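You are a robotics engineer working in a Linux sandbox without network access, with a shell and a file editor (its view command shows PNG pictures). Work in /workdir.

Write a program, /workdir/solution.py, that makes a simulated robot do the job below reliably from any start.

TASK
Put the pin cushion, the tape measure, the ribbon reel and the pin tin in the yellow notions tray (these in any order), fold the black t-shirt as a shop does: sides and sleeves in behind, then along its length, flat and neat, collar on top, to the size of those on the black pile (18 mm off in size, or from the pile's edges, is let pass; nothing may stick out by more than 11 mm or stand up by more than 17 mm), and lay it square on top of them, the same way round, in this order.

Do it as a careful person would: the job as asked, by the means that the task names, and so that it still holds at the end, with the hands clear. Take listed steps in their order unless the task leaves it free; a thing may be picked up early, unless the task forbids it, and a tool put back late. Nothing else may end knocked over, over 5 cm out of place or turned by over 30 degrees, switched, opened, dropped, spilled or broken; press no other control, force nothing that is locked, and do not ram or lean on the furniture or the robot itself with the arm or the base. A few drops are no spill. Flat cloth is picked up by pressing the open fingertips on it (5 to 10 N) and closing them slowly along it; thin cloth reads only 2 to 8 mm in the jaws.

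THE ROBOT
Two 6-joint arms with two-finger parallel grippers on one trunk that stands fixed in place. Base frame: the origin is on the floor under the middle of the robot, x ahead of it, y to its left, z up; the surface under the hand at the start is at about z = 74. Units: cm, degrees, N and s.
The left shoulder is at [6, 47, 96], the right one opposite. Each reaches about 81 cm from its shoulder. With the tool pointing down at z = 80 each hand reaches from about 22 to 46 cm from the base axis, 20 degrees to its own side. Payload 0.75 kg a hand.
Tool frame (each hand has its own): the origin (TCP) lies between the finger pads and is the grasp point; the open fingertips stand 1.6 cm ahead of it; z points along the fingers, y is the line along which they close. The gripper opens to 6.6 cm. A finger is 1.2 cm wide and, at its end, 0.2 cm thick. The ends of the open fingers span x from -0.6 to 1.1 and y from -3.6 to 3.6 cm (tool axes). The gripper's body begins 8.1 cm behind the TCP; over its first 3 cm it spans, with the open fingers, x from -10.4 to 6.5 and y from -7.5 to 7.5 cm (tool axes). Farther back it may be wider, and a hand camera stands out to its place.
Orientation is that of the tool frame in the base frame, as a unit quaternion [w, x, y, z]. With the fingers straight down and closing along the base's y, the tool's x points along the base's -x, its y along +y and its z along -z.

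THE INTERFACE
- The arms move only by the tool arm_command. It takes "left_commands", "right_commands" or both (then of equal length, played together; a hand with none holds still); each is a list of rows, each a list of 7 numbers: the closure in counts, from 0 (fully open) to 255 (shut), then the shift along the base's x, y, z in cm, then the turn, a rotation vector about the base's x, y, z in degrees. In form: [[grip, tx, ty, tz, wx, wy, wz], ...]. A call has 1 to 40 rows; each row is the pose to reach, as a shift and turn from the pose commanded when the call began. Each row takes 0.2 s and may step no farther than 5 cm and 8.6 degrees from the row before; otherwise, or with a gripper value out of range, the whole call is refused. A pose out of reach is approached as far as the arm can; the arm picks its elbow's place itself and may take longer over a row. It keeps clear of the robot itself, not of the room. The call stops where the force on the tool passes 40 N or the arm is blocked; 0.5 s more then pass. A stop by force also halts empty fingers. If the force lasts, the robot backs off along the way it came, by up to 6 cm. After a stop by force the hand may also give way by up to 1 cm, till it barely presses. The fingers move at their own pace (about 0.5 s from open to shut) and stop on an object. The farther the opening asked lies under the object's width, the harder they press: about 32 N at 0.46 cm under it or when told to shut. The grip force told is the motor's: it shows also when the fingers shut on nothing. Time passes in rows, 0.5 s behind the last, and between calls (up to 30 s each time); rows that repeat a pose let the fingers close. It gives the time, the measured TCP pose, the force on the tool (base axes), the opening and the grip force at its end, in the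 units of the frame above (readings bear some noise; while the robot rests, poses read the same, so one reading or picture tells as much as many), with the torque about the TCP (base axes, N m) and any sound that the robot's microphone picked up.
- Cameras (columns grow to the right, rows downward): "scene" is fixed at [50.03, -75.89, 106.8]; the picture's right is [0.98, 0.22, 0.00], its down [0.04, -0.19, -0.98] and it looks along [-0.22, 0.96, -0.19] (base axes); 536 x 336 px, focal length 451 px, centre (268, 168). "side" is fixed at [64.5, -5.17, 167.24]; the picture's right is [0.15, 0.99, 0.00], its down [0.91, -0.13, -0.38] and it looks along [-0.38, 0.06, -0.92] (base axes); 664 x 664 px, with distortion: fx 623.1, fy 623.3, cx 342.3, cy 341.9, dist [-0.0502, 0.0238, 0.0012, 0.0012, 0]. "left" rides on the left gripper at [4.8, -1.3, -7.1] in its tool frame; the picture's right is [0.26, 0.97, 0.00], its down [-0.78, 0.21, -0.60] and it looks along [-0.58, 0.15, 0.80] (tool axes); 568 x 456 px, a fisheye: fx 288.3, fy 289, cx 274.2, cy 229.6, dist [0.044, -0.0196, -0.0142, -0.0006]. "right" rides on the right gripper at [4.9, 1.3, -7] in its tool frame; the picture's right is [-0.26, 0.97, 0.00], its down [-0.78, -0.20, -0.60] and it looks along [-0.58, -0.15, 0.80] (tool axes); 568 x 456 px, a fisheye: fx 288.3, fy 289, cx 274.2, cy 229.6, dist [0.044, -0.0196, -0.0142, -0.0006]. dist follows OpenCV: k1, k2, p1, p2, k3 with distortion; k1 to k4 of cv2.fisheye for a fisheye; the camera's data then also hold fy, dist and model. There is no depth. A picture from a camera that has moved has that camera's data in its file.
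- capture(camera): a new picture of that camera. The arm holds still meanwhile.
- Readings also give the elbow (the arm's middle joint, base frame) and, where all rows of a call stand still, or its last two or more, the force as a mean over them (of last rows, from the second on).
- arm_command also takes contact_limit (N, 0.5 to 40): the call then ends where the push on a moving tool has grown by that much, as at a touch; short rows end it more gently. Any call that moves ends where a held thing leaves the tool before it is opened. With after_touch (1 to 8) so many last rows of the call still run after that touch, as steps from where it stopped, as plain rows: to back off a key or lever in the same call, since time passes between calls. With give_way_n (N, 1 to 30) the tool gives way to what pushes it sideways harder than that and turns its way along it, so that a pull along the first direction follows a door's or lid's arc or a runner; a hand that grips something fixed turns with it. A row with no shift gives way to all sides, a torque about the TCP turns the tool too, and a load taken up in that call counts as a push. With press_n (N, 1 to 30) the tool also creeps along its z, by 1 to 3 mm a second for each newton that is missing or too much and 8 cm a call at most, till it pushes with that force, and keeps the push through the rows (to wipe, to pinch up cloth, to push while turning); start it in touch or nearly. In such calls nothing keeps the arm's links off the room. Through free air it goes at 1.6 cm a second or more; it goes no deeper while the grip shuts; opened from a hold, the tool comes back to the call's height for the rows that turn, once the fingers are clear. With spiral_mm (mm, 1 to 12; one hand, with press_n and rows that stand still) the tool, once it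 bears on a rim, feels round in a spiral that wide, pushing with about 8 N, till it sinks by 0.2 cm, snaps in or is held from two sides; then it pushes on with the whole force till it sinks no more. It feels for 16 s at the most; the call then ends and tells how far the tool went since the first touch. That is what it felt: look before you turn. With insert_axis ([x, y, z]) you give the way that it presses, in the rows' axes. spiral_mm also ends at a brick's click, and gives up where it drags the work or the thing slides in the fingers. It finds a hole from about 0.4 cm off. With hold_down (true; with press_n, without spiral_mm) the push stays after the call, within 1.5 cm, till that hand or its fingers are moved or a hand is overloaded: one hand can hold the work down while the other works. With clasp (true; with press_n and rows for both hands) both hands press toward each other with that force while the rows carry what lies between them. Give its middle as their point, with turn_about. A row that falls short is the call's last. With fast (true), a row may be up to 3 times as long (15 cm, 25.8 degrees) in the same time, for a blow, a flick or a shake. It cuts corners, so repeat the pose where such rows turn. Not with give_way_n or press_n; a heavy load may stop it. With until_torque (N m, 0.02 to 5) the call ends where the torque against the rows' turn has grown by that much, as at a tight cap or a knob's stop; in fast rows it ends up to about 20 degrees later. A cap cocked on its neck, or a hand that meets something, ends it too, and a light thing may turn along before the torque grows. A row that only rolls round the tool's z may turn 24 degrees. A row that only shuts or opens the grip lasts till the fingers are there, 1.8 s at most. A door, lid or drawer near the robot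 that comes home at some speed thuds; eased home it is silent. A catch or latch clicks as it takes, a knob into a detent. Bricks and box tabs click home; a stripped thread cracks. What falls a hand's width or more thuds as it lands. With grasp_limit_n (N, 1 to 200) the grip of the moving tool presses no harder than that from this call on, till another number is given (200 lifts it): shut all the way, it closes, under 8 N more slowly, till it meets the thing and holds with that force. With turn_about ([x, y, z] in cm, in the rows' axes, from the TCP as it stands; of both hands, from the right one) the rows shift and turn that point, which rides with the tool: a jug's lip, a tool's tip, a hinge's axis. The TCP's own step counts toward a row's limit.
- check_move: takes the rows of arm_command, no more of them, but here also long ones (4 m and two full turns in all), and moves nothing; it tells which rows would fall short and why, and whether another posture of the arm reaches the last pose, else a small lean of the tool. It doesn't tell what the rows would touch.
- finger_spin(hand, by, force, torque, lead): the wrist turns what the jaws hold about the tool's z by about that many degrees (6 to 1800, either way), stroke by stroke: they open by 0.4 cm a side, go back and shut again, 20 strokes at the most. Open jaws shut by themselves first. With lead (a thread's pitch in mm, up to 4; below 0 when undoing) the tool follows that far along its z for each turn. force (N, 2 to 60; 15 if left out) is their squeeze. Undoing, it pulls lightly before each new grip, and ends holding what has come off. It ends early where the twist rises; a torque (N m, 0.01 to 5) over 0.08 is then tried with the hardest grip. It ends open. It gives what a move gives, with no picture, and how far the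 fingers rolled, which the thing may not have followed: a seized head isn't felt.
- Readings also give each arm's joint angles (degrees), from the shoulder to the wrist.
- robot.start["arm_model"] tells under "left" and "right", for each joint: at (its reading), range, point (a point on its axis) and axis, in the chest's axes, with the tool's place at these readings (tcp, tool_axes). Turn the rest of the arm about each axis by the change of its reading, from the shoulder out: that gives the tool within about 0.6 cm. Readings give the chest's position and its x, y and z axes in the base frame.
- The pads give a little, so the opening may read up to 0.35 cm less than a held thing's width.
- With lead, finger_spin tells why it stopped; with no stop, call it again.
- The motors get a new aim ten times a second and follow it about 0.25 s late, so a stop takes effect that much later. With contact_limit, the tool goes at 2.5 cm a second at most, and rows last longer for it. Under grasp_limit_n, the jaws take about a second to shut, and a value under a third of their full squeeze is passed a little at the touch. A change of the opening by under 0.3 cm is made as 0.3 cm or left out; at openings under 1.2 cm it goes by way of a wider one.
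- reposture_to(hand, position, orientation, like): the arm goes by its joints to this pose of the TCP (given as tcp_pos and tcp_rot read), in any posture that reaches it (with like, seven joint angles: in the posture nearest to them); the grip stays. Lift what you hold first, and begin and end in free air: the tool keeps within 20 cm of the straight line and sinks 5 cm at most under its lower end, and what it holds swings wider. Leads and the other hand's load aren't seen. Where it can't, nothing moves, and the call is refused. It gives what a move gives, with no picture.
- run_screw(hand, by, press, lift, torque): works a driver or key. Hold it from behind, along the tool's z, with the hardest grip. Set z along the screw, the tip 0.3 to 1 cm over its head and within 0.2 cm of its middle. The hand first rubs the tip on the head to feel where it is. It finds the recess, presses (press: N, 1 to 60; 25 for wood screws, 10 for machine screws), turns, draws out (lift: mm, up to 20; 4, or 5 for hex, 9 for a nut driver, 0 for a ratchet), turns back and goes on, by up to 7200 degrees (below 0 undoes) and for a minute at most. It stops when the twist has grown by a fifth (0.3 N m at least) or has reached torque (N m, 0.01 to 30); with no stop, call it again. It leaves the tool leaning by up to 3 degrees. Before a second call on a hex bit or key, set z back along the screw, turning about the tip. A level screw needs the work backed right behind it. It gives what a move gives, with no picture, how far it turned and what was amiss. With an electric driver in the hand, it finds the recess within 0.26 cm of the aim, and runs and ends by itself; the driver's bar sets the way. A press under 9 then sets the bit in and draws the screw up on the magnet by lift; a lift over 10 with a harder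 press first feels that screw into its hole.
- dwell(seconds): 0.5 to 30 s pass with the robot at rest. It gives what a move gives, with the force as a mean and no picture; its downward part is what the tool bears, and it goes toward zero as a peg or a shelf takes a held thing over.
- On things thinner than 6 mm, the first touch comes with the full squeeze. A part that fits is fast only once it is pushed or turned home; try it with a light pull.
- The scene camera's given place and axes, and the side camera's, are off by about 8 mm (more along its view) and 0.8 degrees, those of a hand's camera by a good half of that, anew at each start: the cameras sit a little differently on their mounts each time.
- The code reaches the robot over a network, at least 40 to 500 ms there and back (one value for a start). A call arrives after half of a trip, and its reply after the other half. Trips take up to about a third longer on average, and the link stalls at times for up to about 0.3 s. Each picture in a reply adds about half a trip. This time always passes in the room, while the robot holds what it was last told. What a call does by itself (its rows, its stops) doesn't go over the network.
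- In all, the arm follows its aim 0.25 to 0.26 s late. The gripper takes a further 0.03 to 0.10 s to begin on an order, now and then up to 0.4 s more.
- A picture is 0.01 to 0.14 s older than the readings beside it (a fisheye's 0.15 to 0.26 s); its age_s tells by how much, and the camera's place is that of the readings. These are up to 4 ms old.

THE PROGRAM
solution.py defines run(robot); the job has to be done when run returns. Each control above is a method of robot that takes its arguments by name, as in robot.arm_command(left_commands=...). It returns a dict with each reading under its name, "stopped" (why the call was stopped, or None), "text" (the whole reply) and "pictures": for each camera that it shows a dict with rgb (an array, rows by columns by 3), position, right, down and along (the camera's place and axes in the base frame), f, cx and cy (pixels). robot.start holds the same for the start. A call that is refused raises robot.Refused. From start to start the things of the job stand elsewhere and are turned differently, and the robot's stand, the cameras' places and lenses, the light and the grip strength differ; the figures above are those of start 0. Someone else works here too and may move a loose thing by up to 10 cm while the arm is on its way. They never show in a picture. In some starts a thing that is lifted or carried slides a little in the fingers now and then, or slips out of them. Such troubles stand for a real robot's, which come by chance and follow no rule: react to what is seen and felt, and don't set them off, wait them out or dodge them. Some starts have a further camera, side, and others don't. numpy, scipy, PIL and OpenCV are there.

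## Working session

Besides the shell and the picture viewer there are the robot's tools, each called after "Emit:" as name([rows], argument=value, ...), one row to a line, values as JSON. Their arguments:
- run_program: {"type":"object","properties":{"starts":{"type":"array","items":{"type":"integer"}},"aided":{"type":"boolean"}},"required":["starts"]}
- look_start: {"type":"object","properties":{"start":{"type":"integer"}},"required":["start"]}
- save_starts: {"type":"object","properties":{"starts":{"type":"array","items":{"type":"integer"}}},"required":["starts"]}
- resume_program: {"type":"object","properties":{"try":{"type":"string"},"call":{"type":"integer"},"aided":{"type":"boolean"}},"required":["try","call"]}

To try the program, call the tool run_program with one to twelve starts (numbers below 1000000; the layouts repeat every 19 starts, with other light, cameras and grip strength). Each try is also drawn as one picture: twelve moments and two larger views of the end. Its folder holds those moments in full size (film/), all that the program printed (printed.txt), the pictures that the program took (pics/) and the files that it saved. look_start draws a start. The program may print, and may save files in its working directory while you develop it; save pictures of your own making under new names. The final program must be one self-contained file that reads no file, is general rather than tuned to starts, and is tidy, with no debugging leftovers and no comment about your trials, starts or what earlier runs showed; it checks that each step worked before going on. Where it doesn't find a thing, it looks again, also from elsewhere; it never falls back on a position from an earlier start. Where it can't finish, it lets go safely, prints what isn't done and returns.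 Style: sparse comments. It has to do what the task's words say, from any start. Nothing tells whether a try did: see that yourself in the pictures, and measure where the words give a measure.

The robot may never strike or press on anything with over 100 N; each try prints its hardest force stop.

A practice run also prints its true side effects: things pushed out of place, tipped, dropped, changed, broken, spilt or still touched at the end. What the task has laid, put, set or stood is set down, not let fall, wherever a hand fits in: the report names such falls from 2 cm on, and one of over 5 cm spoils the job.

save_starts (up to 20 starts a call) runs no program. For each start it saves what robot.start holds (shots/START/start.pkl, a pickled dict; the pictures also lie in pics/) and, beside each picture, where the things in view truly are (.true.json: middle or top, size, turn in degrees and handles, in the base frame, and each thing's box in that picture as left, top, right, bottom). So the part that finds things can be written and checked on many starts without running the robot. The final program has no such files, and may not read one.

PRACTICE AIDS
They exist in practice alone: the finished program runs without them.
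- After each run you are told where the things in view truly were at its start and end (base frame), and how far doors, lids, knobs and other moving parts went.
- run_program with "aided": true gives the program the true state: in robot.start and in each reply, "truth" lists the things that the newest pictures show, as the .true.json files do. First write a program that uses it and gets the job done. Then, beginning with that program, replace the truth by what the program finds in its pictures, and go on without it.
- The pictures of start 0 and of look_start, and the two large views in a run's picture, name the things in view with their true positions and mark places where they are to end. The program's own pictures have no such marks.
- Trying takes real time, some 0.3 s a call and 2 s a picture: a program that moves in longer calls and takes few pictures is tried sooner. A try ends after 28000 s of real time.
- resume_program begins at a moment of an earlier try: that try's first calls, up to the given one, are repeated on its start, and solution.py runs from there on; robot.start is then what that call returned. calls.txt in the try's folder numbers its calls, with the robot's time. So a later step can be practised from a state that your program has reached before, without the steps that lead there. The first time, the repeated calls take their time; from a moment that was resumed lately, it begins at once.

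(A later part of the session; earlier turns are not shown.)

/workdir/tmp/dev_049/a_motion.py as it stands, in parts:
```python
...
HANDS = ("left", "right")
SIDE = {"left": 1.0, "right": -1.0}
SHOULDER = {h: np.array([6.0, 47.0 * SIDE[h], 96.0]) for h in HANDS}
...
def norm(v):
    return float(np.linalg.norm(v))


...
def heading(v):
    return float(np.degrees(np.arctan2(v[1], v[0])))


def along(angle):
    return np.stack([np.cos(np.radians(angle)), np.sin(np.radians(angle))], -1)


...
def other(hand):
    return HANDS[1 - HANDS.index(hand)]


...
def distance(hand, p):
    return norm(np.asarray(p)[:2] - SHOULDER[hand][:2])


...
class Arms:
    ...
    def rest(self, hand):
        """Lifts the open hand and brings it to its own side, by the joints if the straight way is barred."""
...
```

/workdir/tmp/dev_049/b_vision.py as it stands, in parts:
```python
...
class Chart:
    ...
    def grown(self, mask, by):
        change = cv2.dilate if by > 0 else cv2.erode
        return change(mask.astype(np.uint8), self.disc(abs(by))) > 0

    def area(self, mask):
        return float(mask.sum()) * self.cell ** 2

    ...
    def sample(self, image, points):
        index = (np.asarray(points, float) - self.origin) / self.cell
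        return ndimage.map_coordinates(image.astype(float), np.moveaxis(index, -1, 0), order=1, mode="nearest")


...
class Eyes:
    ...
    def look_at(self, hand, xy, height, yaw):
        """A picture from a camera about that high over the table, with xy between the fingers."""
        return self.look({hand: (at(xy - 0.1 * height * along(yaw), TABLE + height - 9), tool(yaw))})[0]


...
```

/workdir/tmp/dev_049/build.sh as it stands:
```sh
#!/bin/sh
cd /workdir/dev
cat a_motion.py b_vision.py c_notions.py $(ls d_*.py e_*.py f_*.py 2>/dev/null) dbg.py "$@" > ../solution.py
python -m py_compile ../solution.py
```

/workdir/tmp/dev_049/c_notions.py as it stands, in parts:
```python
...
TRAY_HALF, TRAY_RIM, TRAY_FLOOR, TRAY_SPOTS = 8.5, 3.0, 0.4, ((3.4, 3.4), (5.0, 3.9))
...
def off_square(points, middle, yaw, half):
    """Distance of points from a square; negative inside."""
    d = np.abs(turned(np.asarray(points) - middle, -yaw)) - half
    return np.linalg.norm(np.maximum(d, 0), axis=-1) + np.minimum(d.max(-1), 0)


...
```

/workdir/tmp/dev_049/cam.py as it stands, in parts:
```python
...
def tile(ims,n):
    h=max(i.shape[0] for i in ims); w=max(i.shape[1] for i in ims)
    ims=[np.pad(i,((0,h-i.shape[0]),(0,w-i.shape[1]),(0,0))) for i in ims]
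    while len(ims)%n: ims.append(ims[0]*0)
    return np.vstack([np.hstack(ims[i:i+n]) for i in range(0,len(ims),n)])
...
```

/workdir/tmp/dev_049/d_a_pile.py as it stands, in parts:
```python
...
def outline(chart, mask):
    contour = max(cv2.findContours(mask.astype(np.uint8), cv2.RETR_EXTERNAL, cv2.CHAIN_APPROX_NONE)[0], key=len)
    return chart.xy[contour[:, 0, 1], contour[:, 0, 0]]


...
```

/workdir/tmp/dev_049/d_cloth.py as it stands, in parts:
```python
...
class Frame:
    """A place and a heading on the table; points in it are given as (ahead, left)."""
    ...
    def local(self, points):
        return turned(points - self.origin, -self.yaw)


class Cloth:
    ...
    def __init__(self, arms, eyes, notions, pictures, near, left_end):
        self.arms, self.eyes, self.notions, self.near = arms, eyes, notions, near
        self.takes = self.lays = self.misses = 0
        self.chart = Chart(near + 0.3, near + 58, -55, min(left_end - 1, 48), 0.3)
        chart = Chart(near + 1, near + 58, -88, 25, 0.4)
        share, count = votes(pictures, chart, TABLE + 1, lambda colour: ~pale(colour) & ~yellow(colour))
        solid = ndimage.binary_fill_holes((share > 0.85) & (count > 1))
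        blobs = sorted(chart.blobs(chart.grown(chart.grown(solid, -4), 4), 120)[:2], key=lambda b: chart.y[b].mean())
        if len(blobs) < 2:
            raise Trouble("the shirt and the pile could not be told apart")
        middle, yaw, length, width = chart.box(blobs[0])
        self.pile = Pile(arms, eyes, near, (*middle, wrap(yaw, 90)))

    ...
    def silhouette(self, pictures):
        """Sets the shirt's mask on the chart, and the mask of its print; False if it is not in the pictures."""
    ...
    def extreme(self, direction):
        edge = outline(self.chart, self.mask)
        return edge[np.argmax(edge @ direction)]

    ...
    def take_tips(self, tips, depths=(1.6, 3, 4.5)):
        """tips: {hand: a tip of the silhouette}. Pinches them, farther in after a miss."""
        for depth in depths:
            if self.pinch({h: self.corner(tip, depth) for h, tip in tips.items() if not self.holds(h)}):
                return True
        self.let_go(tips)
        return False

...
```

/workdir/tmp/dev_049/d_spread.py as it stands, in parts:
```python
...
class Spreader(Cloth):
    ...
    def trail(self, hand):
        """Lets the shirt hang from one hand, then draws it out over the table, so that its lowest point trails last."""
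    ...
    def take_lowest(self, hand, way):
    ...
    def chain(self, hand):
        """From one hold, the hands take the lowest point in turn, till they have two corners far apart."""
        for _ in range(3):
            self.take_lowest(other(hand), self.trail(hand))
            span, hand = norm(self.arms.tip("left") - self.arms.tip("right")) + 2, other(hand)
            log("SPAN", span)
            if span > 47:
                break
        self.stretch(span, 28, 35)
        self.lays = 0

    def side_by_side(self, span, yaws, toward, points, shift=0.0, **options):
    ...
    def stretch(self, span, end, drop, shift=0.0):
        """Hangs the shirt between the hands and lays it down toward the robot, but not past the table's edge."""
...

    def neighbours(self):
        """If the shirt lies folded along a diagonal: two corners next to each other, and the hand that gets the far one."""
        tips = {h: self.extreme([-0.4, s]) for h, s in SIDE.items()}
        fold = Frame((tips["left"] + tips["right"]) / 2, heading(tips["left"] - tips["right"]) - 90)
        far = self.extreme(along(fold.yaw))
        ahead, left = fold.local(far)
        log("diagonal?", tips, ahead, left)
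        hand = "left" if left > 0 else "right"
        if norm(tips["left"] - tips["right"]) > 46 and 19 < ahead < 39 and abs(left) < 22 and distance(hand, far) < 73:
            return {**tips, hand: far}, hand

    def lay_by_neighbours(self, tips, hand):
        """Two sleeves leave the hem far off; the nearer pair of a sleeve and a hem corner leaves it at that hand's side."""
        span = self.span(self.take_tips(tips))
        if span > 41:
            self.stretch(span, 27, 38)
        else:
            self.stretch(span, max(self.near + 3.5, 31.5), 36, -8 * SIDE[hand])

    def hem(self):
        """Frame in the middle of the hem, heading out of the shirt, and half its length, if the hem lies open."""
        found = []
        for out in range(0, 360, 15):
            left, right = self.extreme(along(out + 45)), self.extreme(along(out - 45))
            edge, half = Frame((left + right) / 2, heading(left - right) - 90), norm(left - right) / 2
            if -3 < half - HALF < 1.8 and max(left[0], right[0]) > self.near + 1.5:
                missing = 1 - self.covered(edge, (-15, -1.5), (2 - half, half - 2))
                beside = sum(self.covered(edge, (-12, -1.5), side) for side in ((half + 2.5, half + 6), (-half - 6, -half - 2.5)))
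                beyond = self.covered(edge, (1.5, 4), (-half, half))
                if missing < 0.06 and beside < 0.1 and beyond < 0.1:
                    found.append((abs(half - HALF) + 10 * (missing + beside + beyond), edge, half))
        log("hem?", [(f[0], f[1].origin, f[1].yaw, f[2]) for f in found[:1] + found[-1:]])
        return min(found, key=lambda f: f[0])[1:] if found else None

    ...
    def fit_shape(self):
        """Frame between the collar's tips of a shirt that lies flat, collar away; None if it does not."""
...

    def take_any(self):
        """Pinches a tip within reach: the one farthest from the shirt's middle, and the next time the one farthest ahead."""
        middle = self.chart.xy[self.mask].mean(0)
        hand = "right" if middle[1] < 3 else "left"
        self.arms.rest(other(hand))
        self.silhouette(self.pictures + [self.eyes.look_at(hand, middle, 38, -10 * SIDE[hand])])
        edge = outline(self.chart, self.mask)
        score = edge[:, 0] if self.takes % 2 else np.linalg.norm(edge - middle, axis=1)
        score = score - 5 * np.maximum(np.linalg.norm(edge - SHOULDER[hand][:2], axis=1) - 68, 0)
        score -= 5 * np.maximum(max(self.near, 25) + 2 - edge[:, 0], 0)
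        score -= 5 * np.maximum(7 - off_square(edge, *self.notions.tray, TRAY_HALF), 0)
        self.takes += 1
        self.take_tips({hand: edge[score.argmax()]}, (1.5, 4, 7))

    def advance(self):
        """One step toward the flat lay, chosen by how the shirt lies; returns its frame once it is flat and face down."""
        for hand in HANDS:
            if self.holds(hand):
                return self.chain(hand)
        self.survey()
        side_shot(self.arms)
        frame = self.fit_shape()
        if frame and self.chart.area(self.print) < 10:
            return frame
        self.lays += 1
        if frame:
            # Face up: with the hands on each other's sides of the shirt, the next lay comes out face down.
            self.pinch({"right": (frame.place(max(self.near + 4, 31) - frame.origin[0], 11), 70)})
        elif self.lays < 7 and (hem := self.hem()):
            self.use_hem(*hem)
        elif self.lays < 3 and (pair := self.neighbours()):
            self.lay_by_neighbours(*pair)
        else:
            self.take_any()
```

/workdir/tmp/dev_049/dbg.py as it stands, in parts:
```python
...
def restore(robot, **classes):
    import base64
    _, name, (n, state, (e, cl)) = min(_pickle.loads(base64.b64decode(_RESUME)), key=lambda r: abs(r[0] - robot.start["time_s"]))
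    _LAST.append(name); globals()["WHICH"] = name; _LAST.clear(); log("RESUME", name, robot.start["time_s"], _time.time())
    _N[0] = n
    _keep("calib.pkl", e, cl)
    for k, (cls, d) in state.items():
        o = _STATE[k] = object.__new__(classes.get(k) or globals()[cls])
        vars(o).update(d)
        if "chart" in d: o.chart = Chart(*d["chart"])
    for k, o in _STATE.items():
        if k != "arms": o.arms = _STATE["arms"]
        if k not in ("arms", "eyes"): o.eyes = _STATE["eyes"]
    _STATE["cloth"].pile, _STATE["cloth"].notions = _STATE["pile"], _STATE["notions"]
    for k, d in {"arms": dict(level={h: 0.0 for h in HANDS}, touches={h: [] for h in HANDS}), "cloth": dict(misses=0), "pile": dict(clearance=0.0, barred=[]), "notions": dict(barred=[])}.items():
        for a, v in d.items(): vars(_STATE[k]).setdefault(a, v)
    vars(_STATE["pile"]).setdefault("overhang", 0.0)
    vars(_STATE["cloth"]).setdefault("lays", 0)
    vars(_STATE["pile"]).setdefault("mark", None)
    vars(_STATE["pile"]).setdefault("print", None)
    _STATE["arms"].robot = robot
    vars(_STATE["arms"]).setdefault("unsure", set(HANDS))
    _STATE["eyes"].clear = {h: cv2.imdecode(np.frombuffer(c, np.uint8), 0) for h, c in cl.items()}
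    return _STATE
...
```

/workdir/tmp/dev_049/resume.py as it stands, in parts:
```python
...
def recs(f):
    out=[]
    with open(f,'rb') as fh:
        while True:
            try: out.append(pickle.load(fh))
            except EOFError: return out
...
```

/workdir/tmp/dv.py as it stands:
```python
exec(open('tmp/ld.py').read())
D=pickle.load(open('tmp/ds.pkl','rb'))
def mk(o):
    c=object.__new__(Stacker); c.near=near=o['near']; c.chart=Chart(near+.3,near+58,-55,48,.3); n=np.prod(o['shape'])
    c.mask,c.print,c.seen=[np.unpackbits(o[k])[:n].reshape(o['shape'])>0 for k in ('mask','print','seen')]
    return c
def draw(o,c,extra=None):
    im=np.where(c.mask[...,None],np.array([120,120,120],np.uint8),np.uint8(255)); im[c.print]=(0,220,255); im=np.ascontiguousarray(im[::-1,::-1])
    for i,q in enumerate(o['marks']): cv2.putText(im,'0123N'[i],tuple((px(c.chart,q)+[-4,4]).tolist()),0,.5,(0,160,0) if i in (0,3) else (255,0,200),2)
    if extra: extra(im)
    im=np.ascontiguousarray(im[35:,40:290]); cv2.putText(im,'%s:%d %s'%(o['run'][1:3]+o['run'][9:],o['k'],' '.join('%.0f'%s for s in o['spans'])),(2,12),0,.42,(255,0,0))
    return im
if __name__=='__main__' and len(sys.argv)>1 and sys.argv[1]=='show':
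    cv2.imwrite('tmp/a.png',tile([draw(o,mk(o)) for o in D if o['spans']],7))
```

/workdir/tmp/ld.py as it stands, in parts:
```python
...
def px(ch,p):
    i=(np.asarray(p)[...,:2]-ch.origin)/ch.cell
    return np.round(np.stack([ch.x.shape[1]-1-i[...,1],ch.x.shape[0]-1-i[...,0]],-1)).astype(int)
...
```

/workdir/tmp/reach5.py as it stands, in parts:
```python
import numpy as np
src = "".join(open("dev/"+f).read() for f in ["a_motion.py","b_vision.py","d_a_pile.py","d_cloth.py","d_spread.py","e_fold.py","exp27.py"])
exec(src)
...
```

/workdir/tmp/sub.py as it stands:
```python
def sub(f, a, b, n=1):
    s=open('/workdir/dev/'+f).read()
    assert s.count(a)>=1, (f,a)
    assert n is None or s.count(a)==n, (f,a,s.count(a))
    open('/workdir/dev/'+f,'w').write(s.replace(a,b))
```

```bash
cd /workdir; cat tmp/ld.py; cat dev/c_notions.py; python tmp/df.py | head -80
```

```text
import sys,glob,pickle,time,os
exec(open('solution.py').read())
log=print; _keep=lambda *a:0
sys.path.insert(0,'dev')
from cam import tile,gam
def recs(f):
    out=[]
    with open(f,'rb') as fh:
        while True:
            try: out.append(pickle.load(fh))
            except EOFError: return out
def pics(d):
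    """{call: Picture} of a run, calibrated; .truth attached"""
    e,cl=recs(d+'/calib.pkl')[-1]; cl={h:cv2.imdecode(np.frombuffer(c,np.uint8),0) for h,c in cl.items()}
    fs=[f for f in sorted(glob.glob(d+'/pics/*.png')) if '/000' not in f and ('left' in f or 'right' in f)]
    out={}; R=recs(d+'/shots.pkl')
    for f,(n,h,data,reading,truth) in zip(fs[len(fs)-len(R):],R):
        data['rgb']=cv2.imread(f)[:,:,::-1]; p=Picture(data,h,*reading).prepare(e[h],cl[h]); p.truth={t['name']:t for t in truth or []}; p.file=f; out[n]=p
    return out
def show(colour,seen=None,g=.6):
    im=(np.clip(colour*.8,0,1)**g*255).astype(np.uint8)
    if seen is not None: im[~seen]=(40,0,60)
    return np.ascontiguousarray(im[::-1,::-1,::-1])
def px(ch,p):
    i=(np.asarray(p)[...,:2]-ch.origin)/ch.cell
    return np.round(np.stack([ch.x.shape[1]-1-i[...,1],ch.x.shape[0]-1-i[...,0]],-1)).astype(int)
def grid(im,ch,step=10):
    for x in range(-100,100,step):
        for y in range(-100,100,step): cv2.drawMarker(im,tuple(px(ch,(x,y)).tolist()),(0,0,255),cv2.MARKER_CROSS,3)
        cv2.putText(im,str(x),(0,int(px(ch,(x,0))[1])),0,.35,(0,0,255)); cv2.putText(im,str(x),(int(px(ch,(0,x))[0])-6,9),0,.35,(0,0,255))
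    return im


# ---------------------------------------------------------------- notions and tray

def red(c):
    return (c[..., 0] > 2 * c[..., 1:].max(-1)) & (c[..., 0] > 0.3)


def teal(c):
    return (c[..., 1] > 1.45 * c[..., 0]) & (c[..., 2] > 0.8 * c[..., 1]) & (c[..., 2] < 1.13 * c[..., 1]) & (c[..., 1] > 0.3)


def blue(c):
    return (c[..., 2] > 1.2 * c[..., 0]) & (c[..., 2] > 1.13 * c[..., 1]) & (c[..., 2] > 0.45)


def yellow(c):
    return (c[..., 2] < 0.6 * c[..., 1]) & (c[..., 1] > 0.6 * c[..., 0]) & (c[..., 0] > 0.5)


# name: colour, height of the middle of the coloured part, area from above
NOTIONS = {"pin cushion": (red, 2.0, 16.5), "tape measure": (teal, 1.1, 20.0),
           "ribbon reel": (None, 2.2, 18.0), "pin tin": (blue, 1.0, 17.5)}
TRAY_HALF, TRAY_RIM, TRAY_FLOOR, TRAY_SPOTS = 8.5, 3.0, 0.4, ((3.4, 3.4), (5.0, 3.9))


def reel_in(picture, chart):
    """The reel shows as a small dark hole in a white disc."""
    colour, seen = picture.top(chart, TABLE + NOTIONS["ribbon reel"][1])
    n = len(chart.disc(2.0)) // 2
    radius = np.hypot(*np.mgrid[-n:n + 1, -n:n + 1]) * chart.cell
    hole, rim, disc = radius < 0.35, (radius > 0.7) & (radius < 0.95), (radius > 0.7) & (radius < 1.95)
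    grey = shade(colour)
    white = (grey > 0.75) & (colour.min(-1) > 0.75 * colour.max(-1)) & seen
    contrast = cv2.erode(grey, rim.astype(np.uint8)) - cv2.filter2D(grey, -1, hole / hole.sum())
    contrast[~seen | (cv2.filter2D(white.astype(np.float32), -1, disc / disc.sum()) < 0.85)] = 0
    if contrast.max() < 0.15:
        return None
    peak = chart.xy.reshape(-1, 2)[contrast.argmax()]
    near = (np.linalg.norm(chart.xy - peak, axis=-1) < 0.6) & (contrast > 0.5 * contrast.max())
    return chart.xy[near].mean(0), 0.0


def notion_in(picture, chart, name):
    test, height, area = NOTIONS[name]
    if test is None:
        return reel_in(picture, chart)
    colour, seen = picture.top(chart, TABLE + height)
    patch = chart.grown(chart.grown(test(colour) & seen, 0.6), -0.6)
    for blob in chart.blobs(patch, 0.4 * area):
        if 0.65 * area < chart.area(blob) < 2.2 * area and seen[chart.grown(blob, 0.3)].all():
            return chart.xy[blob].mean(0), chart.box(blob)[1]
    return None


def tray_in(picture, chart):
    colour, seen = picture.top(chart, TABLE + TRAY_RIM / 2)
    for blob in chart.blobs(yellow(colour) & seen, 100)[:1]:
        middle, yaw, length, width = chart.box(blob)
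        if 2 * TRAY_HALF - 0.8 < width and length < 2 * TRAY_HALF + 3.5 and chart.area(blob) > 0.8 * length * width:
            return middle, yaw
    return None


def best_sighting(pictures, find):
    """Of what find() makes of each picture, that which was seen most nearly from above."""
    found = [(p, find(p)) for p in pictures]
    found = [(norm(p.place[:2] - f[0]) / (p.place[2] - TABLE), f) for p, f in found if f]
    if len(found) > 2:
        middle = np.median([f[0] for _, f in found], axis=0)
        found = [item for item in found if norm(item[1][0] - middle) < 3] or found
    return min(found, key=lambda item: item[0])[1] if found else None


def off_square(points, middle, yaw, half):
    """Distance of points from a square; negative inside."""
    d = np.abs(turned(np.asarray(points) - middle, -yaw)) - half
    return np.linalg.norm(np.maximum(d, 0), axis=-1) + np.minimum(d.max(-1), 0)


class Notions:
    """The left hand's work: notions into the tray, and the tray out of the shirt's way and back."""

    hand = "left"

    def __init__(self, arms, eyes, pictures, near, left_end):
        self.arms, self.eyes = arms, eyes
        self.chart = Chart(near, near + 58, -25, left_end, 0.2)
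        self.aside = left_end - TRAY_HALF - 1.5
        self.things = {n: best_sighting(pictures, lambda p: notion_in(p, self.chart, n)) for n in NOTIONS}
        self.tray = best_sighting(pictures, lambda p: tray_in(p, self.chart))
        self.home, self.barred = None, []

    def search(self, find, guess):
        """Looks where a thing was last seen, then from elsewhere."""
        views = [] if guess is None else [(guess[0], 30, radial(self.hand, guess[0]) + 20), (guess[0], 36, -5)]
        views += [((42, 12), 40, -15), ((55, 28), 38, -10), ((36, 30), 40, 10), ((56, 6), 38, -40)]
        for xy, height, yaw in views:
            found = find(self.eyes.look_at(self.hand, np.array(xy, float), height, yaw))
            if found:
                return found

    def find(self, name):
        """A notion that was set down in the tray and shows nowhere else counts as lying there still."""
        found = self.search(lambda p: notion_in(p, self.chart, name), self.things[name])
        if not found and not self.in_tray(name):
            raise Trouble("the %s is not to be seen" % name)
        self.things[name] = found or self.things[name]
        return self.things[name]

    def find_tray(self):
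        found = self.search(lambda p: tray_in(p, self.chart), self.tray)
        if not found:
            raise Trouble("the tray is not to be seen")
        (middle, yaw), known = found, self.tray[1] if self.tray else 0.0
        self.tray_moved((middle, known + wrap(yaw - known, 90)))
        self.home = self.home or self.tray

    def tray_moved(self, tray):
        """Notes the tray's new place, and that of the notions in it."""
        if self.home:
            turn = tray[1] - self.tray[1]
            for name in filter(self.in_tray, NOTIONS):
                xy, axis = self.things[name]
                self.things[name] = tray[0] + turned(xy - self.tray[0], turn), axis + turn
        self.tray = tray

    def in_tray(self, name):
        return self.things[name] is not None and off_square(self.things[name][0], *self.tray, TRAY_HALF) < -1.5

    def loose(self):
        return [n for n in NOTIONS if not self.in_tray(n)]

    def look_into_tray(self):
        picture = self.eyes.look_at(self.hand, self.tray[0], 30, radial(self.hand, self.tray[0]) + 15)
        tray = tray_in(picture, self.chart)
        if tray:
            self.tray_moved((tray[0], self.tray[1] + wrap(tray[1] - self.tray[1], 90)))
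        for name in [n for n in NOTIONS if self.in_tray(n)]:
            self.things[name] = notion_in(picture, self.chart, name) or self.find(name)

    def clear_away(self, aside=True):
        self.find_tray()
        for name in NOTIONS:
            if self.things[name] is None:
                self.find(name)
        for _ in range(12):
            blocking = self.make_room() if aside else []
            if len(self.loose()) < len(NOTIONS):
                self.look_into_tray()
            if self.loose():
                self.put_in_tray((blocking or self.loose())[0])
            elif not blocking:
                return
        raise Trouble("not in the tray: " + ", ".join(self.loose()))

    def make_room(self):
        """Slides the tray to the far left, unless notions lie in the way: those are returned."""
        middle, yaw = self.tray
        if middle[1] > min(self.aside, 38) - 2.5 and abs(wrap(yaw, 90)) < 15 and middle[0] > 57:
            return []
        blocking = None
        for x in (64, 66, 62, 68, 60):
            goal, turn = np.array([x, min(self.aside, 40)]), wrap(-yaw, 90)
            swept = [(middle + s * (goal - middle), yaw + s * turn) for s in np.linspace(0.1, 1, 10)]
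            blocking = [n for n in self.loose() if min(off_square(self.things[n][0], *t, TRAY_HALF) for t in swept) < 3.2]
            if not blocking:
                self.slide_tray(goal, yaw + turn, 2.0)
                break
        return blocking

    def put_back_tray(self):
        if self.home:
            self.find_tray()
            self.slide_tray(*self.home, 1.5)

    def slide_tray(self, goal, goal_yaw, within):
        hand, arms = self.hand, self.arms
        for _ in range(4):
            middle, yaw = self.tray
            turn = goal_yaw - yaw
            if norm(goal - middle) < within and abs(turn) < 8:
                return
            walls = [(middle + 8.3 * along(n), goal + 8.3 * along(n + turn), n) for n in yaw + 90 * np.arange(4)]
            start, end, normal = min(walls, key=lambda w: max(distance(hand, p) + 3 * max(p[1] - 43, 0) for p in w[:2]))
            closing = radial(hand, start) + wrap(normal + 90 - radial(hand, start), 180)
            z, spin = TABLE + 1.0, Rot.from_euler("z", turn, degrees=True)
            rot = leaning(hand, at(start, z), tool(closing))
            rot = spin.inv() * leaning(hand, at(end, z), spin * rot)
            arms.go(hand, at(start, z + 6), rot, counts(2.6))
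            arms.reach(hand, at(start, z))
            arms.go(hand, grip=SHUT, grasp_limit_n=200)
            if 0.05 < arms.width(hand) < 1.5:
                arms.go(hand, at(end, z + 0.6), spin * rot, step=1.6, turn=3)
                arms.reach(hand, at(end, z))
                self.tray_moved((goal, goal_yaw))
            arms.go(hand, grip=counts(2.6))
            arms.go(hand, arms.aim[hand][0] + 7 * UP)
            self.find_tray()
        if norm(goal - self.tray[0]) > 2.5 * within or abs(goal_yaw - self.tray[1]) > 22:
            raise Trouble("the tray could not be slid to its place")

    def free_spot(self):
        """The best place in the tray: within reach, with room, off the walls and far ahead."""
        middle, yaw = self.tray
        yaw = radial(self.hand, middle) + wrap(yaw - radial(self.hand, middle), 90)
        taken = [self.things[n][0] for n in NOTIONS if self.in_tray(n)]
        spots = middle + turned(np.vstack([SQUARE * size for size in TRAY_SPOTS]), yaw)
        room = [min([norm(s - t) for t in taken] + [norm(s - t) + 4 for t in self.barred] + [5.5]) for s in spots]
        reach = [distance(self.hand, s) for s in spots]
        return spots[min(range(len(spots)), key=lambda k: (reach[k] > 67, -room[k], k // 4, -reach[k]))]

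    def grasp_for(self, name, spot):
        """Yaw and tilt of the tool that keep the fingers off the neighbours and reach both places."""
        hand = self.hand
        xy, axis = self.things[name]
        outward = radial(hand, xy)
        turns = wrap(axis - outward, 90) + np.array([0, -90, 90]) if name == "pin tin" else np.arange(-90, 91, 10)
        others = [self.things[n][0] for n in NOTIONS if n != name]
        options = []
        for yaw in outward + turns:
            fingers = xy + np.outer([-4.3, 4.3], along(yaw + 90))
            room = min([norm(f - o) - 2.7 for f in fingers for o in others] + [*off_square(fingers, *self.tray, TRAY_HALF), 1.8])
            for tilt in range(0, 36, 3):
                poses = (at(xy, TABLE), tool(yaw, tilt)), (at(spot, TABLE), tool(radial(hand, spot), tilt))
                lack = sum(Posture(hand, *pose).lack(1.6) for pose in poses)
                options.append((lack - room + 0.004 * abs(yaw - outward) + 0.02 * tilt, yaw, tilt))
        return min(options)[1:]

    def set_down(self, goal, rot, height):
        """Carries a notion, taken at that height, just clear of the tray's rim; False if it is lost or comes down on something."""
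        hand, arms, over = self.hand, self.arms, height + TRAY_RIM + 1.2
        carried = arms.move({hand: [(at(arms.aim[hand][0], over), None, None), (at(goal, over), rot, None)]}, step=3.2)
        if not carried or arms.width(hand) < 2.5:
            return False
        arms.go(hand, goal - 0.15 * UP, step=2, contact_limit=12)
        return arms.tip(hand)[2] < goal[2] + 1.3

    def put_in_tray(self, name):
        hand, arms = self.hand, self.arms
        spot, z = self.free_spot(), TABLE + 0.55
        for _ in range(4):
            before = self.things[name][0]
            yaw, tilt = self.grasp_for(name, spot)
            back = -tool(yaw, tilt).apply([0, 0, 1.0])
            picture, = self.eyes.look({hand: (at(before, z) + 10 * back, tool(yaw, tilt))})
            self.things[name] = notion_in(picture, Chart.around(before, 14, 0.1), name) or self.find(name)
            if norm(self.things[name][0] - before) < 1.5:
                break
        if self.in_tray(name):
            return
        yaw, tilt = self.grasp_for(name, spot)
        ahead = 0.6 * np.tan(np.radians(tilt))
        grasp = at(self.things[name][0] + ahead * along(yaw), z + 0.01 * tilt)
        arms.reach(hand, grasp + 3.5 * UP, tool(yaw, tilt))
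        arms.go(hand, arms.aim[hand][0] - 3.5 * UP, step=2)
        arms.go(hand, grip=SHUT, grasp_limit_n=22)
        width, height = arms.width(hand), arms.tip(hand)[2]
        if 2.8 < width < 5.8:
            outward = radial(hand, spot)
            if self.set_down(at(spot + ahead * along(outward), height + TRAY_FLOOR), tool(outward, tilt), height):
                self.things[name], self.barred = (spot, 0.0), []
            elif arms.width(hand) > 2.5:
                self.barred.append(spot)
                self.set_down(at(grasp, height), tool(yaw, tilt), height)
        arms.go(hand, grip=counts(width + 1.2) if width > 2.8 else OPEN)
        arms.go(hand, at(arms.aim[hand][0], TABLE + 9))
False 048_start2014:107 213 span 54 ahead 36 left  14  near 39 other 55  dn 6.8 df 7.0 print 0
False 048_start2014:126 10N span 54 ahead 31 left  10  near 35 other 48  dn 0.4 df 6.9 print 0
False 048_start2016:102 012 span 51 ahead 24 left  -4  near 32 other 39  dn 2.3 df 2.3 print 0
False 048_start2016:148 2N0 span 53 ahead 20 left   1  near 33 other 34  dn 0.6 df 4.2 print 0
False 048_start2023:108 302 span 54 ahead 36 left -17  near 37 other 57  dn 6.5 df 7.6 print 0
False 048_start2025:104 213 span 53 ahead 36 left -15  near 37 other 55  dn 7.2 df 6.8 print 0
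False 048_start2030:111 103 span 52 ahead 24 left  -5  near 32 other 39  dn 0.3 df 2.9 print 0
False 048_start2030:142 01N span 52 ahead 26 left -13  near 29 other 47  dn 0.5 df 3.6 print 0
False 048_start2030:187 012 span 53 ahead 24 left  -8  near 31 other 42  dn 0.6 df 2.6 print 0
False 048_start2031:108 302 span 53 ahead 37 left -14  near 39 other 55  dn 6.8 df 6.9 print 0
False 049_start2016:130 012 span 53 ahead 27 left  -4  near 34 other 41  dn 4.7 df 1.0 print 0
False 049_start2016:184 302 span 50 ahead 35 left -11  near 38 other 51  dn 5.3 df 5.3 print 0
False 049_start2022:130 N21 span 48 ahead 32 left  -3  near 38 other 42  dn 1.4 df 6.6 print 0
False 049_start2022:162 012 span 56 ahead 21 left   6  near 30 other 40  dn 1.8 df 1.9 print 0
False 049_start2022:199 10N span 51 ahead 22 left  10  near 27 other 42  dn 0.6 df 2.5 print 0
False 049_start2022:231 N30 span 52 ahead 21 left   2  near 32 other 35  dn 1.9 df 5.8 print 0
False 049_start2022:273 01N span 52 ahead 27 left  -9  near 32 other 44  dn 0.4 df 6.4 print 0
False 049_start2026:118 01N span 52 ahead 26 left  10  near 30 other 44  dn 1.7 df 4.0 print 0
False 049_start2026:167 10N span 47 ahead 25 left  14  near 26 other 45  dn 0.8 df 6.1 print 0
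False 049_start2026:204 01N span 53 ahead 27 left  11  near 32 other 46  dn 0.5 df 5.4 print 0
False 049_start2026:240 10N span 53 ahead 26 left   9  near 32 other 44  dn 0.9 df 3.2 print 0
False 049_start2028:109 012 span 52 ahead 23 left  -4  near 32 other 37  dn 2.8 df 2.1 print 0
False 049_start2030:109 302 span 50 ahead 25 left   3  near 34 other 38  dn 7.6 df 4.4 print 0
False 049_start2031:116 203 span 52 ahead 19 left   4  near 29 other 35  dn 2.4 df 0.6 print 0
False 049_start2031:145 01N span 53 ahead 26 left   9  near 32 other 44  dn 1.9 df 4.1 print 0
False 049_start2031:199 10N span 52 ahead 27 left  13  near 30 other 48  dn 0.9 df 4.2 print 0
True 048_start2014:140 032 span 57 ahead 31 left -13  near 35 other 52  dn 6.8 df 2.1 print 0
True 048_start2016:174 032 span 53 ahead 29 left -13  near 32 other 49  dn 5.1 df 0.7 print 0
True 048_start2017:119 032 span 53 ahead 31 left -11  near 34 other 49  dn 5.5 df 2.0 print 0
True 048_start2019:103 032 span 56 ahead 33 left -10  near 38 other 51  dn 6.2 df 1.2 print 0
True 048_start2021:107 123 span 56 ahead 33 left  11  near 37 other 51  dn 6.4 df 2.1 print 0
True 048_start2023:205 032 span 58 ahead 28 left   7  near 36 other 46  dn 5.4 df 1.2 print 11
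True 048_start2023:248 032 span 57 ahead 35 left -10  near 39 other 52  dn 6.6 df 1.4 print 0
True 048_start2025:139 032 span 50 ahead 32 left -14  near 34 other 51  dn 4.7 df 1.5 print 0
True 048_start2025:246 123 span 56 ahead 33 left   8  near 38 other 49  dn 6.5 df 1.4 print 0
True 048_start2025:281 123 span 54 ahead 32 left   8  near 37 other 48  dn 5.9 df 2.2 print 0
True 048_start2025:332 123 span 55 ahead 29 left   9  near 35 other 46  dn 6.4 df 1.4 print 0
True 048_start2028:113 123 span 52 ahead 34 left   7  near 39 other 47  dn 4.4 df 1.3 print 0
True 048_start2030:251 123 span 54 ahead 33 left -10  near 38 other 50  dn 6.2 df 1.8 print 33
True 048_start2030:268 123 span 53 ahead 31 left -12  near 34 other 49  dn 6.4 df 1.4 print 4
True 048_start2031:129 032 span 57 ahead 34 left -10  near 38 other 51  dn 6.7 df 1.1 print 0
True 048_start2032:129 032 span 53 ahead 32 left -14  near 34 other 51  dn 4.9 df 1.1 print 0
True 049_start2015:108 123 span 53 ahead 30 left   7  near 36 other 45  dn 2.5 df 1.5 print 0
True 049_start2018:126 123 span 55 ahead 27 left  -8  near 34 other 45  dn 2.9 df 1.6 print 0
True 049_start2018:169 032 span 56 ahead 28 left -12  near 32 other 49  dn 7.2 df 1.5 print 0
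True 049_start2020:110 032 span 54 ahead 31 left -10  near 35 other 48  dn 4.6 df 2.7 print 0
True 049_start2022:335 032 span 53 ahead 30 left   5  near 36 other 43  dn 4.7 df 2.7 print 31
True 049_start2022:364 032 span 57 ahead 33 left   9  near 38 other 50  dn 6.5 df 1.4 print 21
True 049_start2024:133 123 span 55 ahead 26 left   7  near 33 other 43  dn 2.5 df 1.9 print 0
True 049_start2025:114 123 span 53 ahead 30 left -11  near 34 other 48  dn 5.1 df 2.3 print 4
True 049_start2025:153 032 span 56 ahead 31 left -11  near 35 other 50  dn 6.1 df 1.2 print 0
True 049_start2026:288 123 span 54 ahead 31 left   8  near 36 other 47  dn 6.0 df 1.6 print 0
True 049_start2028:143 123 span 57 ahead 33 left  -9  near 39 other 50  dn 6.8 df 1.2 print 33
True 049_start2028:189 032 span 50 ahead 25 left -10  near 29 other 43  dn 5.7 df 1.3 print 0
True 049_start2028:216 123 span 54 ahead 34 left  10  near 38 other 50  dn 6.6 df 1.0 print 0
True 049_start2029:111 123 span 54 ahead 35 left  11  near 38 other 51  dn 6.0 df 1.3 print 0
True 049_start2029:142 123 span 54 ahead 33 left   8  near 38 other 48  dn 6.5 df 1.3 print 0
True 049_start2030:165 032 span 56 ahead 21 left -12  near 26 other 45  dn 7.7 df 1.7 print 0
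True 049_start2030:210 032 span 55 ahead 26 left -10  near 31 other 45  dn 5.8 df 0.8 print 0
True 049_start2031:236 032 span 56 ahead 26 left   8  near 32 other 45  dn 4.2 df 3.5 print 36
True 049_start2031:252 123 span 55 ahead 27 left   6  near 35 other 42  dn 5.7 df 3.8 print 0
True 049_start2031:295 123 span 53 ahead 26 left  17  near 28 other 50  dn 5.9 df 2.2 print 0
```

```bash
cd /workdir; cat > tmp/e1.py <<'EOF'
exec(open('tmp/sub.py').read())
F='d_spread.py'
sub(F,'''        for _ in range(3):
            self.take_lowest(other(hand), self.trail(hand))
            span, hand = norm(self.arms.tip("left") - self.arms.tip("right")) + 2, other(hand)
            log("SPAN", span)
            if span > 47:
                break
        self.stretch(span, 28, 35)
        self.lays = 0
''','''        enough, self.by_sleeve = (42 if self.by_sleeve else 47, 47, 0), False
        for least in enough:
            self.take_lowest(other(hand), self.trail(hand))
            span, hand = norm(self.arms.tip("left") - self.arms.tip("right")) + 2, other(hand)
            log("SPAN", span)
            if span > least:
                break
        self.lays = 0
        self.stretch(span, 28, 35)
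''')
s=open('dev/'+F).read()
a=s.index('    def neighbours(self):'); b=s.index('    def hem(self):')
s=s[:a]+'''    def bays(self):
        """The bays of the outline, deepest first: depth, bottom and nearer cape. At an armpit, that cape is the sleeve."""
        edge, found = outline(self.chart, self.mask), []
        capes = np.sort(cv2.convexHull(edge.astype(np.float32), returnPoints=False).ravel())
        for first, last in zip(capes, np.r_[capes[1:], capes[0] + len(edge)]):
            shore = edge[np.arange(first, last + 1) % len(edge)]
            depths = np.abs(Frame(shore[0], heading(shore[-1] - shore[0])).local(shore)[:, 1])
            bottom = shore[depths.argmax()]
            if bottom[0] > self.near + 2 and self.chart.sample(self.chart.grown(self.seen, -1.0), [bottom])[0] > 0.5:
                found.append((depths.max(), bottom, min(shore[0], shore[-1], key=lambda cape: norm(cape - bottom))))
        return sorted(found, key=lambda bay: -bay[0])

    def sleeves(self):
        """If the shirt lies folded along a diagonal, with a sleeve as the far corner: the tips of both sleeves, by hand."""
        tips = {h: self.extreme([-0.4, s]) for h, s in SIDE.items()}
        fold = Frame((tips["left"] + tips["right"]) / 2, heading(tips["left"] - tips["right"]) - 90)
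        far = self.extreme(along(fold.yaw))
        ahead, left = fold.local(far)
        hand = "left" if left > 0 else "right"
        armpits = [fold.local(bottom)[1] for depth, bottom, cape in self.bays() if depth > 2 and fold.local(cape)[0] > 8]
        log("diagonal?", tips, ahead, left, armpits)
        if norm(tips["left"] - tips["right"]) > 46 and 19 < ahead < 39 and abs(left) < 22 and distance(hand, far) < 73:
            if armpits and SIDE[hand] * (armpits[0] - left) > -3 and norm(far - tips[other(hand)]) > 41.5:
                return {**tips, hand: far}

'''+s[b:]
a=s.index('    def take_any(self):'); b=s.index('    def advance(self):')
s=s[:a]+'''    def awkwardness(self, hand, points):
        """How far points lie outside the part of the table where a hand pinches with ease."""
        return (np.maximum(np.linalg.norm(points - SHOULDER[hand][:2], axis=-1) - 68, 0)
                + np.maximum(max(self.near, 25) + 2 - points[..., 0], 0)
                + np.maximum(7 - off_square(points, *self.notions.tray, TRAY_HALF), 0))

    def take_any(self):
        """Pinches a sleeve if one shows; else the tip farthest from the shirt's middle, or the next time the one farthest ahead."""
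        middle = self.chart.xy[self.mask].mean(0)
        capes = [(h, cape) for depth, _, cape in self.bays()[:2] for h in sorted(HANDS, key=lambda h: distance(h, cape))
                 if depth > 2.5 and self.awkwardness(h, cape) < 1.5]
        self.by_sleeve = bool(capes) and not self.misses
        hand, middle = capes[0] if self.by_sleeve else ("right" if middle[1] < 3 else "left", middle)
        self.arms.rest(other(hand))
        if self.by_sleeve:
            tip = middle
        else:
            self.silhouette(self.pictures + [self.eyes.look_at(hand, middle, 38, -10 * SIDE[hand])])
            edge = outline(self.chart, self.mask)
            score = edge[:, 0] if self.takes % 2 else np.linalg.norm(edge - middle, axis=1)
            tip, self.takes = edge[np.argmax(score - 5 * self.awkwardness(hand, edge))], self.takes + 1
        log("ANY", hand, tip, self.by_sleeve)
        self.take_tips({hand: tip}, (1.5, 4, 7))

'''+s[b:]
open('dev/'+F,'w').write(s)
sub(F,'''        elif self.lays < 3 and (pair := self.neighbours()):
            self.lay_by_neighbours(*pair)
''','''        elif self.lays < 3 and (tips := self.sleeves()):
            self.stretch(self.span(self.take_tips(tips)), 27, 38)
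''')
sub('d_cloth.py','''        self.takes = self.lays = self.misses = 0
''','''        self.takes, self.lays, self.misses, self.by_sleeve = 0, 0, 0, False
''')
sub('dbg.py','"cloth": dict(misses=0)','"cloth": dict(misses=0, by_sleeve=False)')
EOF
python tmp/e1.py; dev/build.sh
cat > tmp/dg.py <<'EOF'
exec(open('tmp/dv.py').read())
log=lambda *a:0
class N: tray=(np.array([64,38.]),0.)
ims=[];from collections import Counter
C=Counter()
for o in D:
    c=mk(o); c.notions=N
    M=o['marks']; lab=lambda p:('0123N'[np.argmin(np.linalg.norm(M-p,axis=1))], np.linalg.norm(M-p,axis=1).min())
    if c.fit_shape(): C['flat']+=1; continue
    if c.hem(): C['hem']+=1; continue
    t=c.sleeves()
    if t:
        k=''.join(sorted(lab(p)[0] for p in t.values())); C['two '+k+(' chain' if o['spans'] else '')]+=1; continue
    capes=[(h,cape,depth,b) for depth,b,cape in c.bays()[:2] for h in sorted(HANDS,key=lambda h:distance(h,cape)) if depth>2.5 and c.awkwardness(h,cape)<1.5]
    if capes:
        l,d=lab(capes[0][1]); key='pick '+('sleeve' if l in '23' and d<11 else 'hem' if l in '01' and d<5 else 'other')
    else: key='none'
    C[key]+=1
    def ex(im):
        if capes:
            cv2.circle(im,tuple(px(c.chart,capes[0][1]).tolist()),5,(0,0,255),2); cv2.circle(im,tuple(px(c.chart,capes[0][3]).tolist()),2,(255,0,0),-1)
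    ims.append((key,draw(o,c,ex)))
print(C)
sel=[i for k,i in sorted(ims,key=lambda t:t[0]) if k in sys.argv[1:] or len(sys.argv)<2]
cv2.imwrite('tmp/a.png',tile(sel[:56],7))
EOF
python tmp/dg.py
```

```text
Counter({'hem': 50, 'two 23 chain': 34, 'none': 32, 'pick sleeve': 31, 'flat': 27, 'two 23': 7, 'pick other': 4, 'pick hem': 1})
```

```bash
cd /workdir; python tmp/dg.py none "pick other" "pick hem"
```

```text
Counter({'hem': 50, 'two 23 chain': 34, 'none': 32, 'pick sleeve': 31, 'flat': 27, 'two 23': 7, 'pick other': 4, 'pick hem': 1})
```

View /workdir/tmp/a.png

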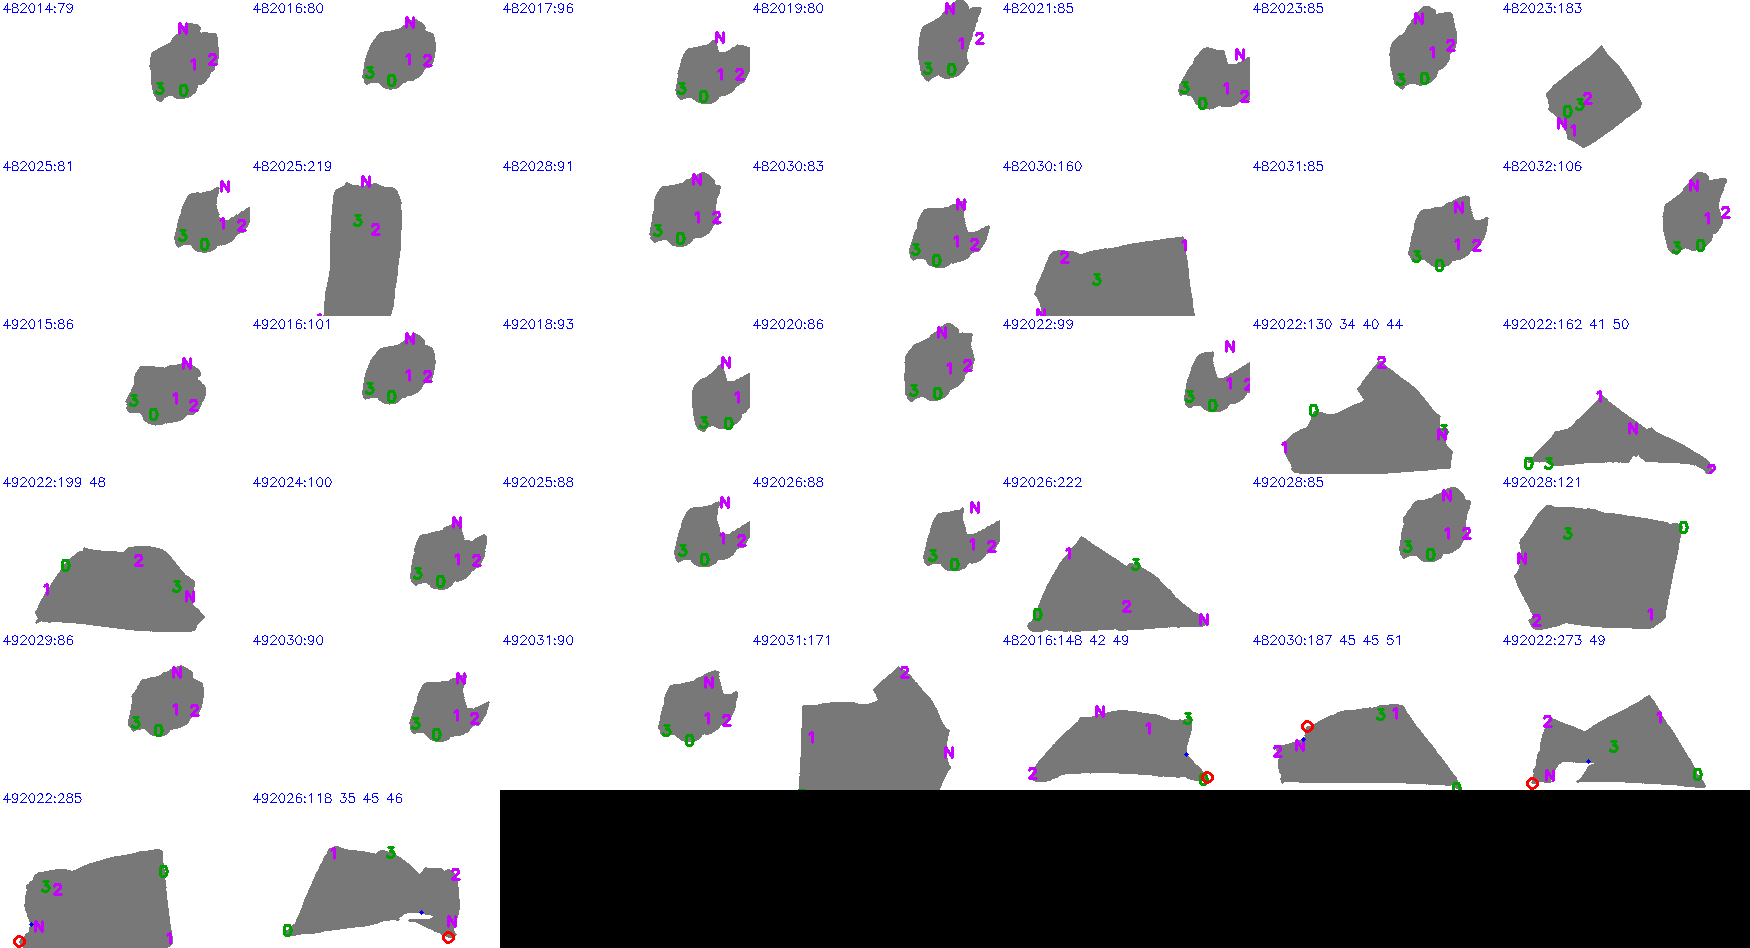

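```bash
cd /workdir; cat > tmp/dh.py <<'EOF'
exec(open('tmp/dv.py').read())
import re
log=lambda *a:0
seen=set(); ims=[]
for i,o in enumerate(D):
    if o['run'] in seen: continue
    seen.add(o['run']); c=mk(o)
    R=recs('runs/%s/moves.pkl'%o['run'])
    for n,b,rows,rep,sent,grip in R:
        if n>o['k']:
            hs=[h for h in HANDS if grip[h]==255 and rep[h+'_gripper_width']>0.07]
            if hs: break
    p=np.array(rep[hs[0]+'_tcp_pos'][:2]); M=o['marks']; d=np.linalg.norm(M-p,axis=1)
    nx=D[i+1] if i+1<len(D) and D[i+1]['run']==o['run'] else None
    kinds=''
    if nx:
        c2=mk(nx); tips={h:c2.extreme([-0.4,s]) for h,s in SIDE.items()}
        kinds=''.join('0123N'[np.argmin(np.linalg.norm(nx['marks']-t,axis=1))] for t in tips.values())
    print(o['run'],hs[0],p.round(0),'0123N'[d.argmin()],d.min().round(1),'w',rep[hs[0]+'_gripper_width'],nx and np.round(nx['spans']),kinds, 'sleeve3 at',M[3].round(0),'area %.0f'%c.chart.area(c.mask))
EOF
python tmp/dh.py
```

```text
048_start2014 right [ 38. -12.] 3 1.9 w 0.32 [39. 46. 49.] 23 sleeve3 at [ 39. -12.] area 340
048_start2016 right [48.  0.] 3 0.8 w 0.53 [41. 48.] 20 sleeve3 at [49.  1.] area 322
048_start2017 right [ 44. -18.] 3 1.2 w 0.45 [39. 50.] 20 sleeve3 at [ 45. -18.] area 316
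048_start2019 right [ 54. -17.] 3 1.5 w 0.34 [39. 51.] 20 sleeve3 at [ 55. -17.] area 307
048_start2021 right [ 49. -19.] 3 1.1 w 0.68 [43. 54.] 13 sleeve3 at [ 50. -19.] area 328
048_start2023 right [46. -9.] 3 1.4 w 0.5 [41. 50.] 23 sleeve3 at [48. -9.] area 348
048_start2025 right [ 61. -38.] 2 5.5 w 0.18 [47. 49.] 32 sleeve3 at [ 53. -18.] area 268
048_start2028 right [ 54. -11.] 3 0.7 w 0.55 [41. 48.] 13 sleeve3 at [ 54. -11.] area 345
048_start2030 right [ 61. -33.] 2 5.8 w 0.19 [45. 44. 45.] 31 sleeve3 at [ 54. -13.] area 305
048_start2031 right [ 47. -14.] 3 1.0 w 0.4 [39. 48.] 23 sleeve3 at [ 48. -14.] area 343
048_start2032 right [ 44. -17.] 3 1.3 w 0.56 [39. 51.] 20 sleeve3 at [ 45. -16.] area 325
049_start2015 right [44. -3.] 3 1.2 w 0.74 [43. 51.] 13 sleeve3 at [45. -4.] area 342
049_start2016 right [49.  0.] 3 0.2 w 0.63 [40. 45. 49.] 20 sleeve3 at [49.  1.] area 318
049_start2018 right [ 58. -39.] 2 4.8 w 0.39 [40. 45. 52.] 31 sleeve3 at [ 44. -25.] area 282
049_start2020 right [ 47. -13.] 3 1.9 w 0.28 [41. 49.] 20 sleeve3 at [ 49. -13.] area 356
049_start2022 right [ 66. -36.] N 3.7 w 0.36 [34. 40. 44.] 1N sleeve3 at [ 52. -20.] area 267
049_start2024 right [ 45. -14.] 3 1.0 w 0.61 [43. 50.] 13 sleeve3 at [ 46. -14.] area 317
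049_start2025 right [ 61. -38.] 2 5.5 w 0.18 [47. 50.] 31 sleeve3 at [ 53. -18.] area 273
049_start2026 right [ 60. -35.] N 3.6 w 0.55 [35. 45. 46.] 0N sleeve3 at [ 46. -18.] area 282
049_start2028 right [ 52. -10.] 3 1.9 w 0.48 [40. 48.] 20 sleeve3 at [ 54. -11.] area 348
049_start2029 right [50. -4.] 3 0.2 w 0.72 [41. 49.] 13 sleeve3 at [50. -4.] area 343
049_start2030 right [ 61. -33.] 2 5.9 w 0.22 [47.] 32 sleeve3 at [ 54. -13.] area 298
049_start2031 right [ 47. -14.] 3 0.9 w 0.4 [38. 47.] 23 sleeve3 at [ 48. -14.] area 340
```

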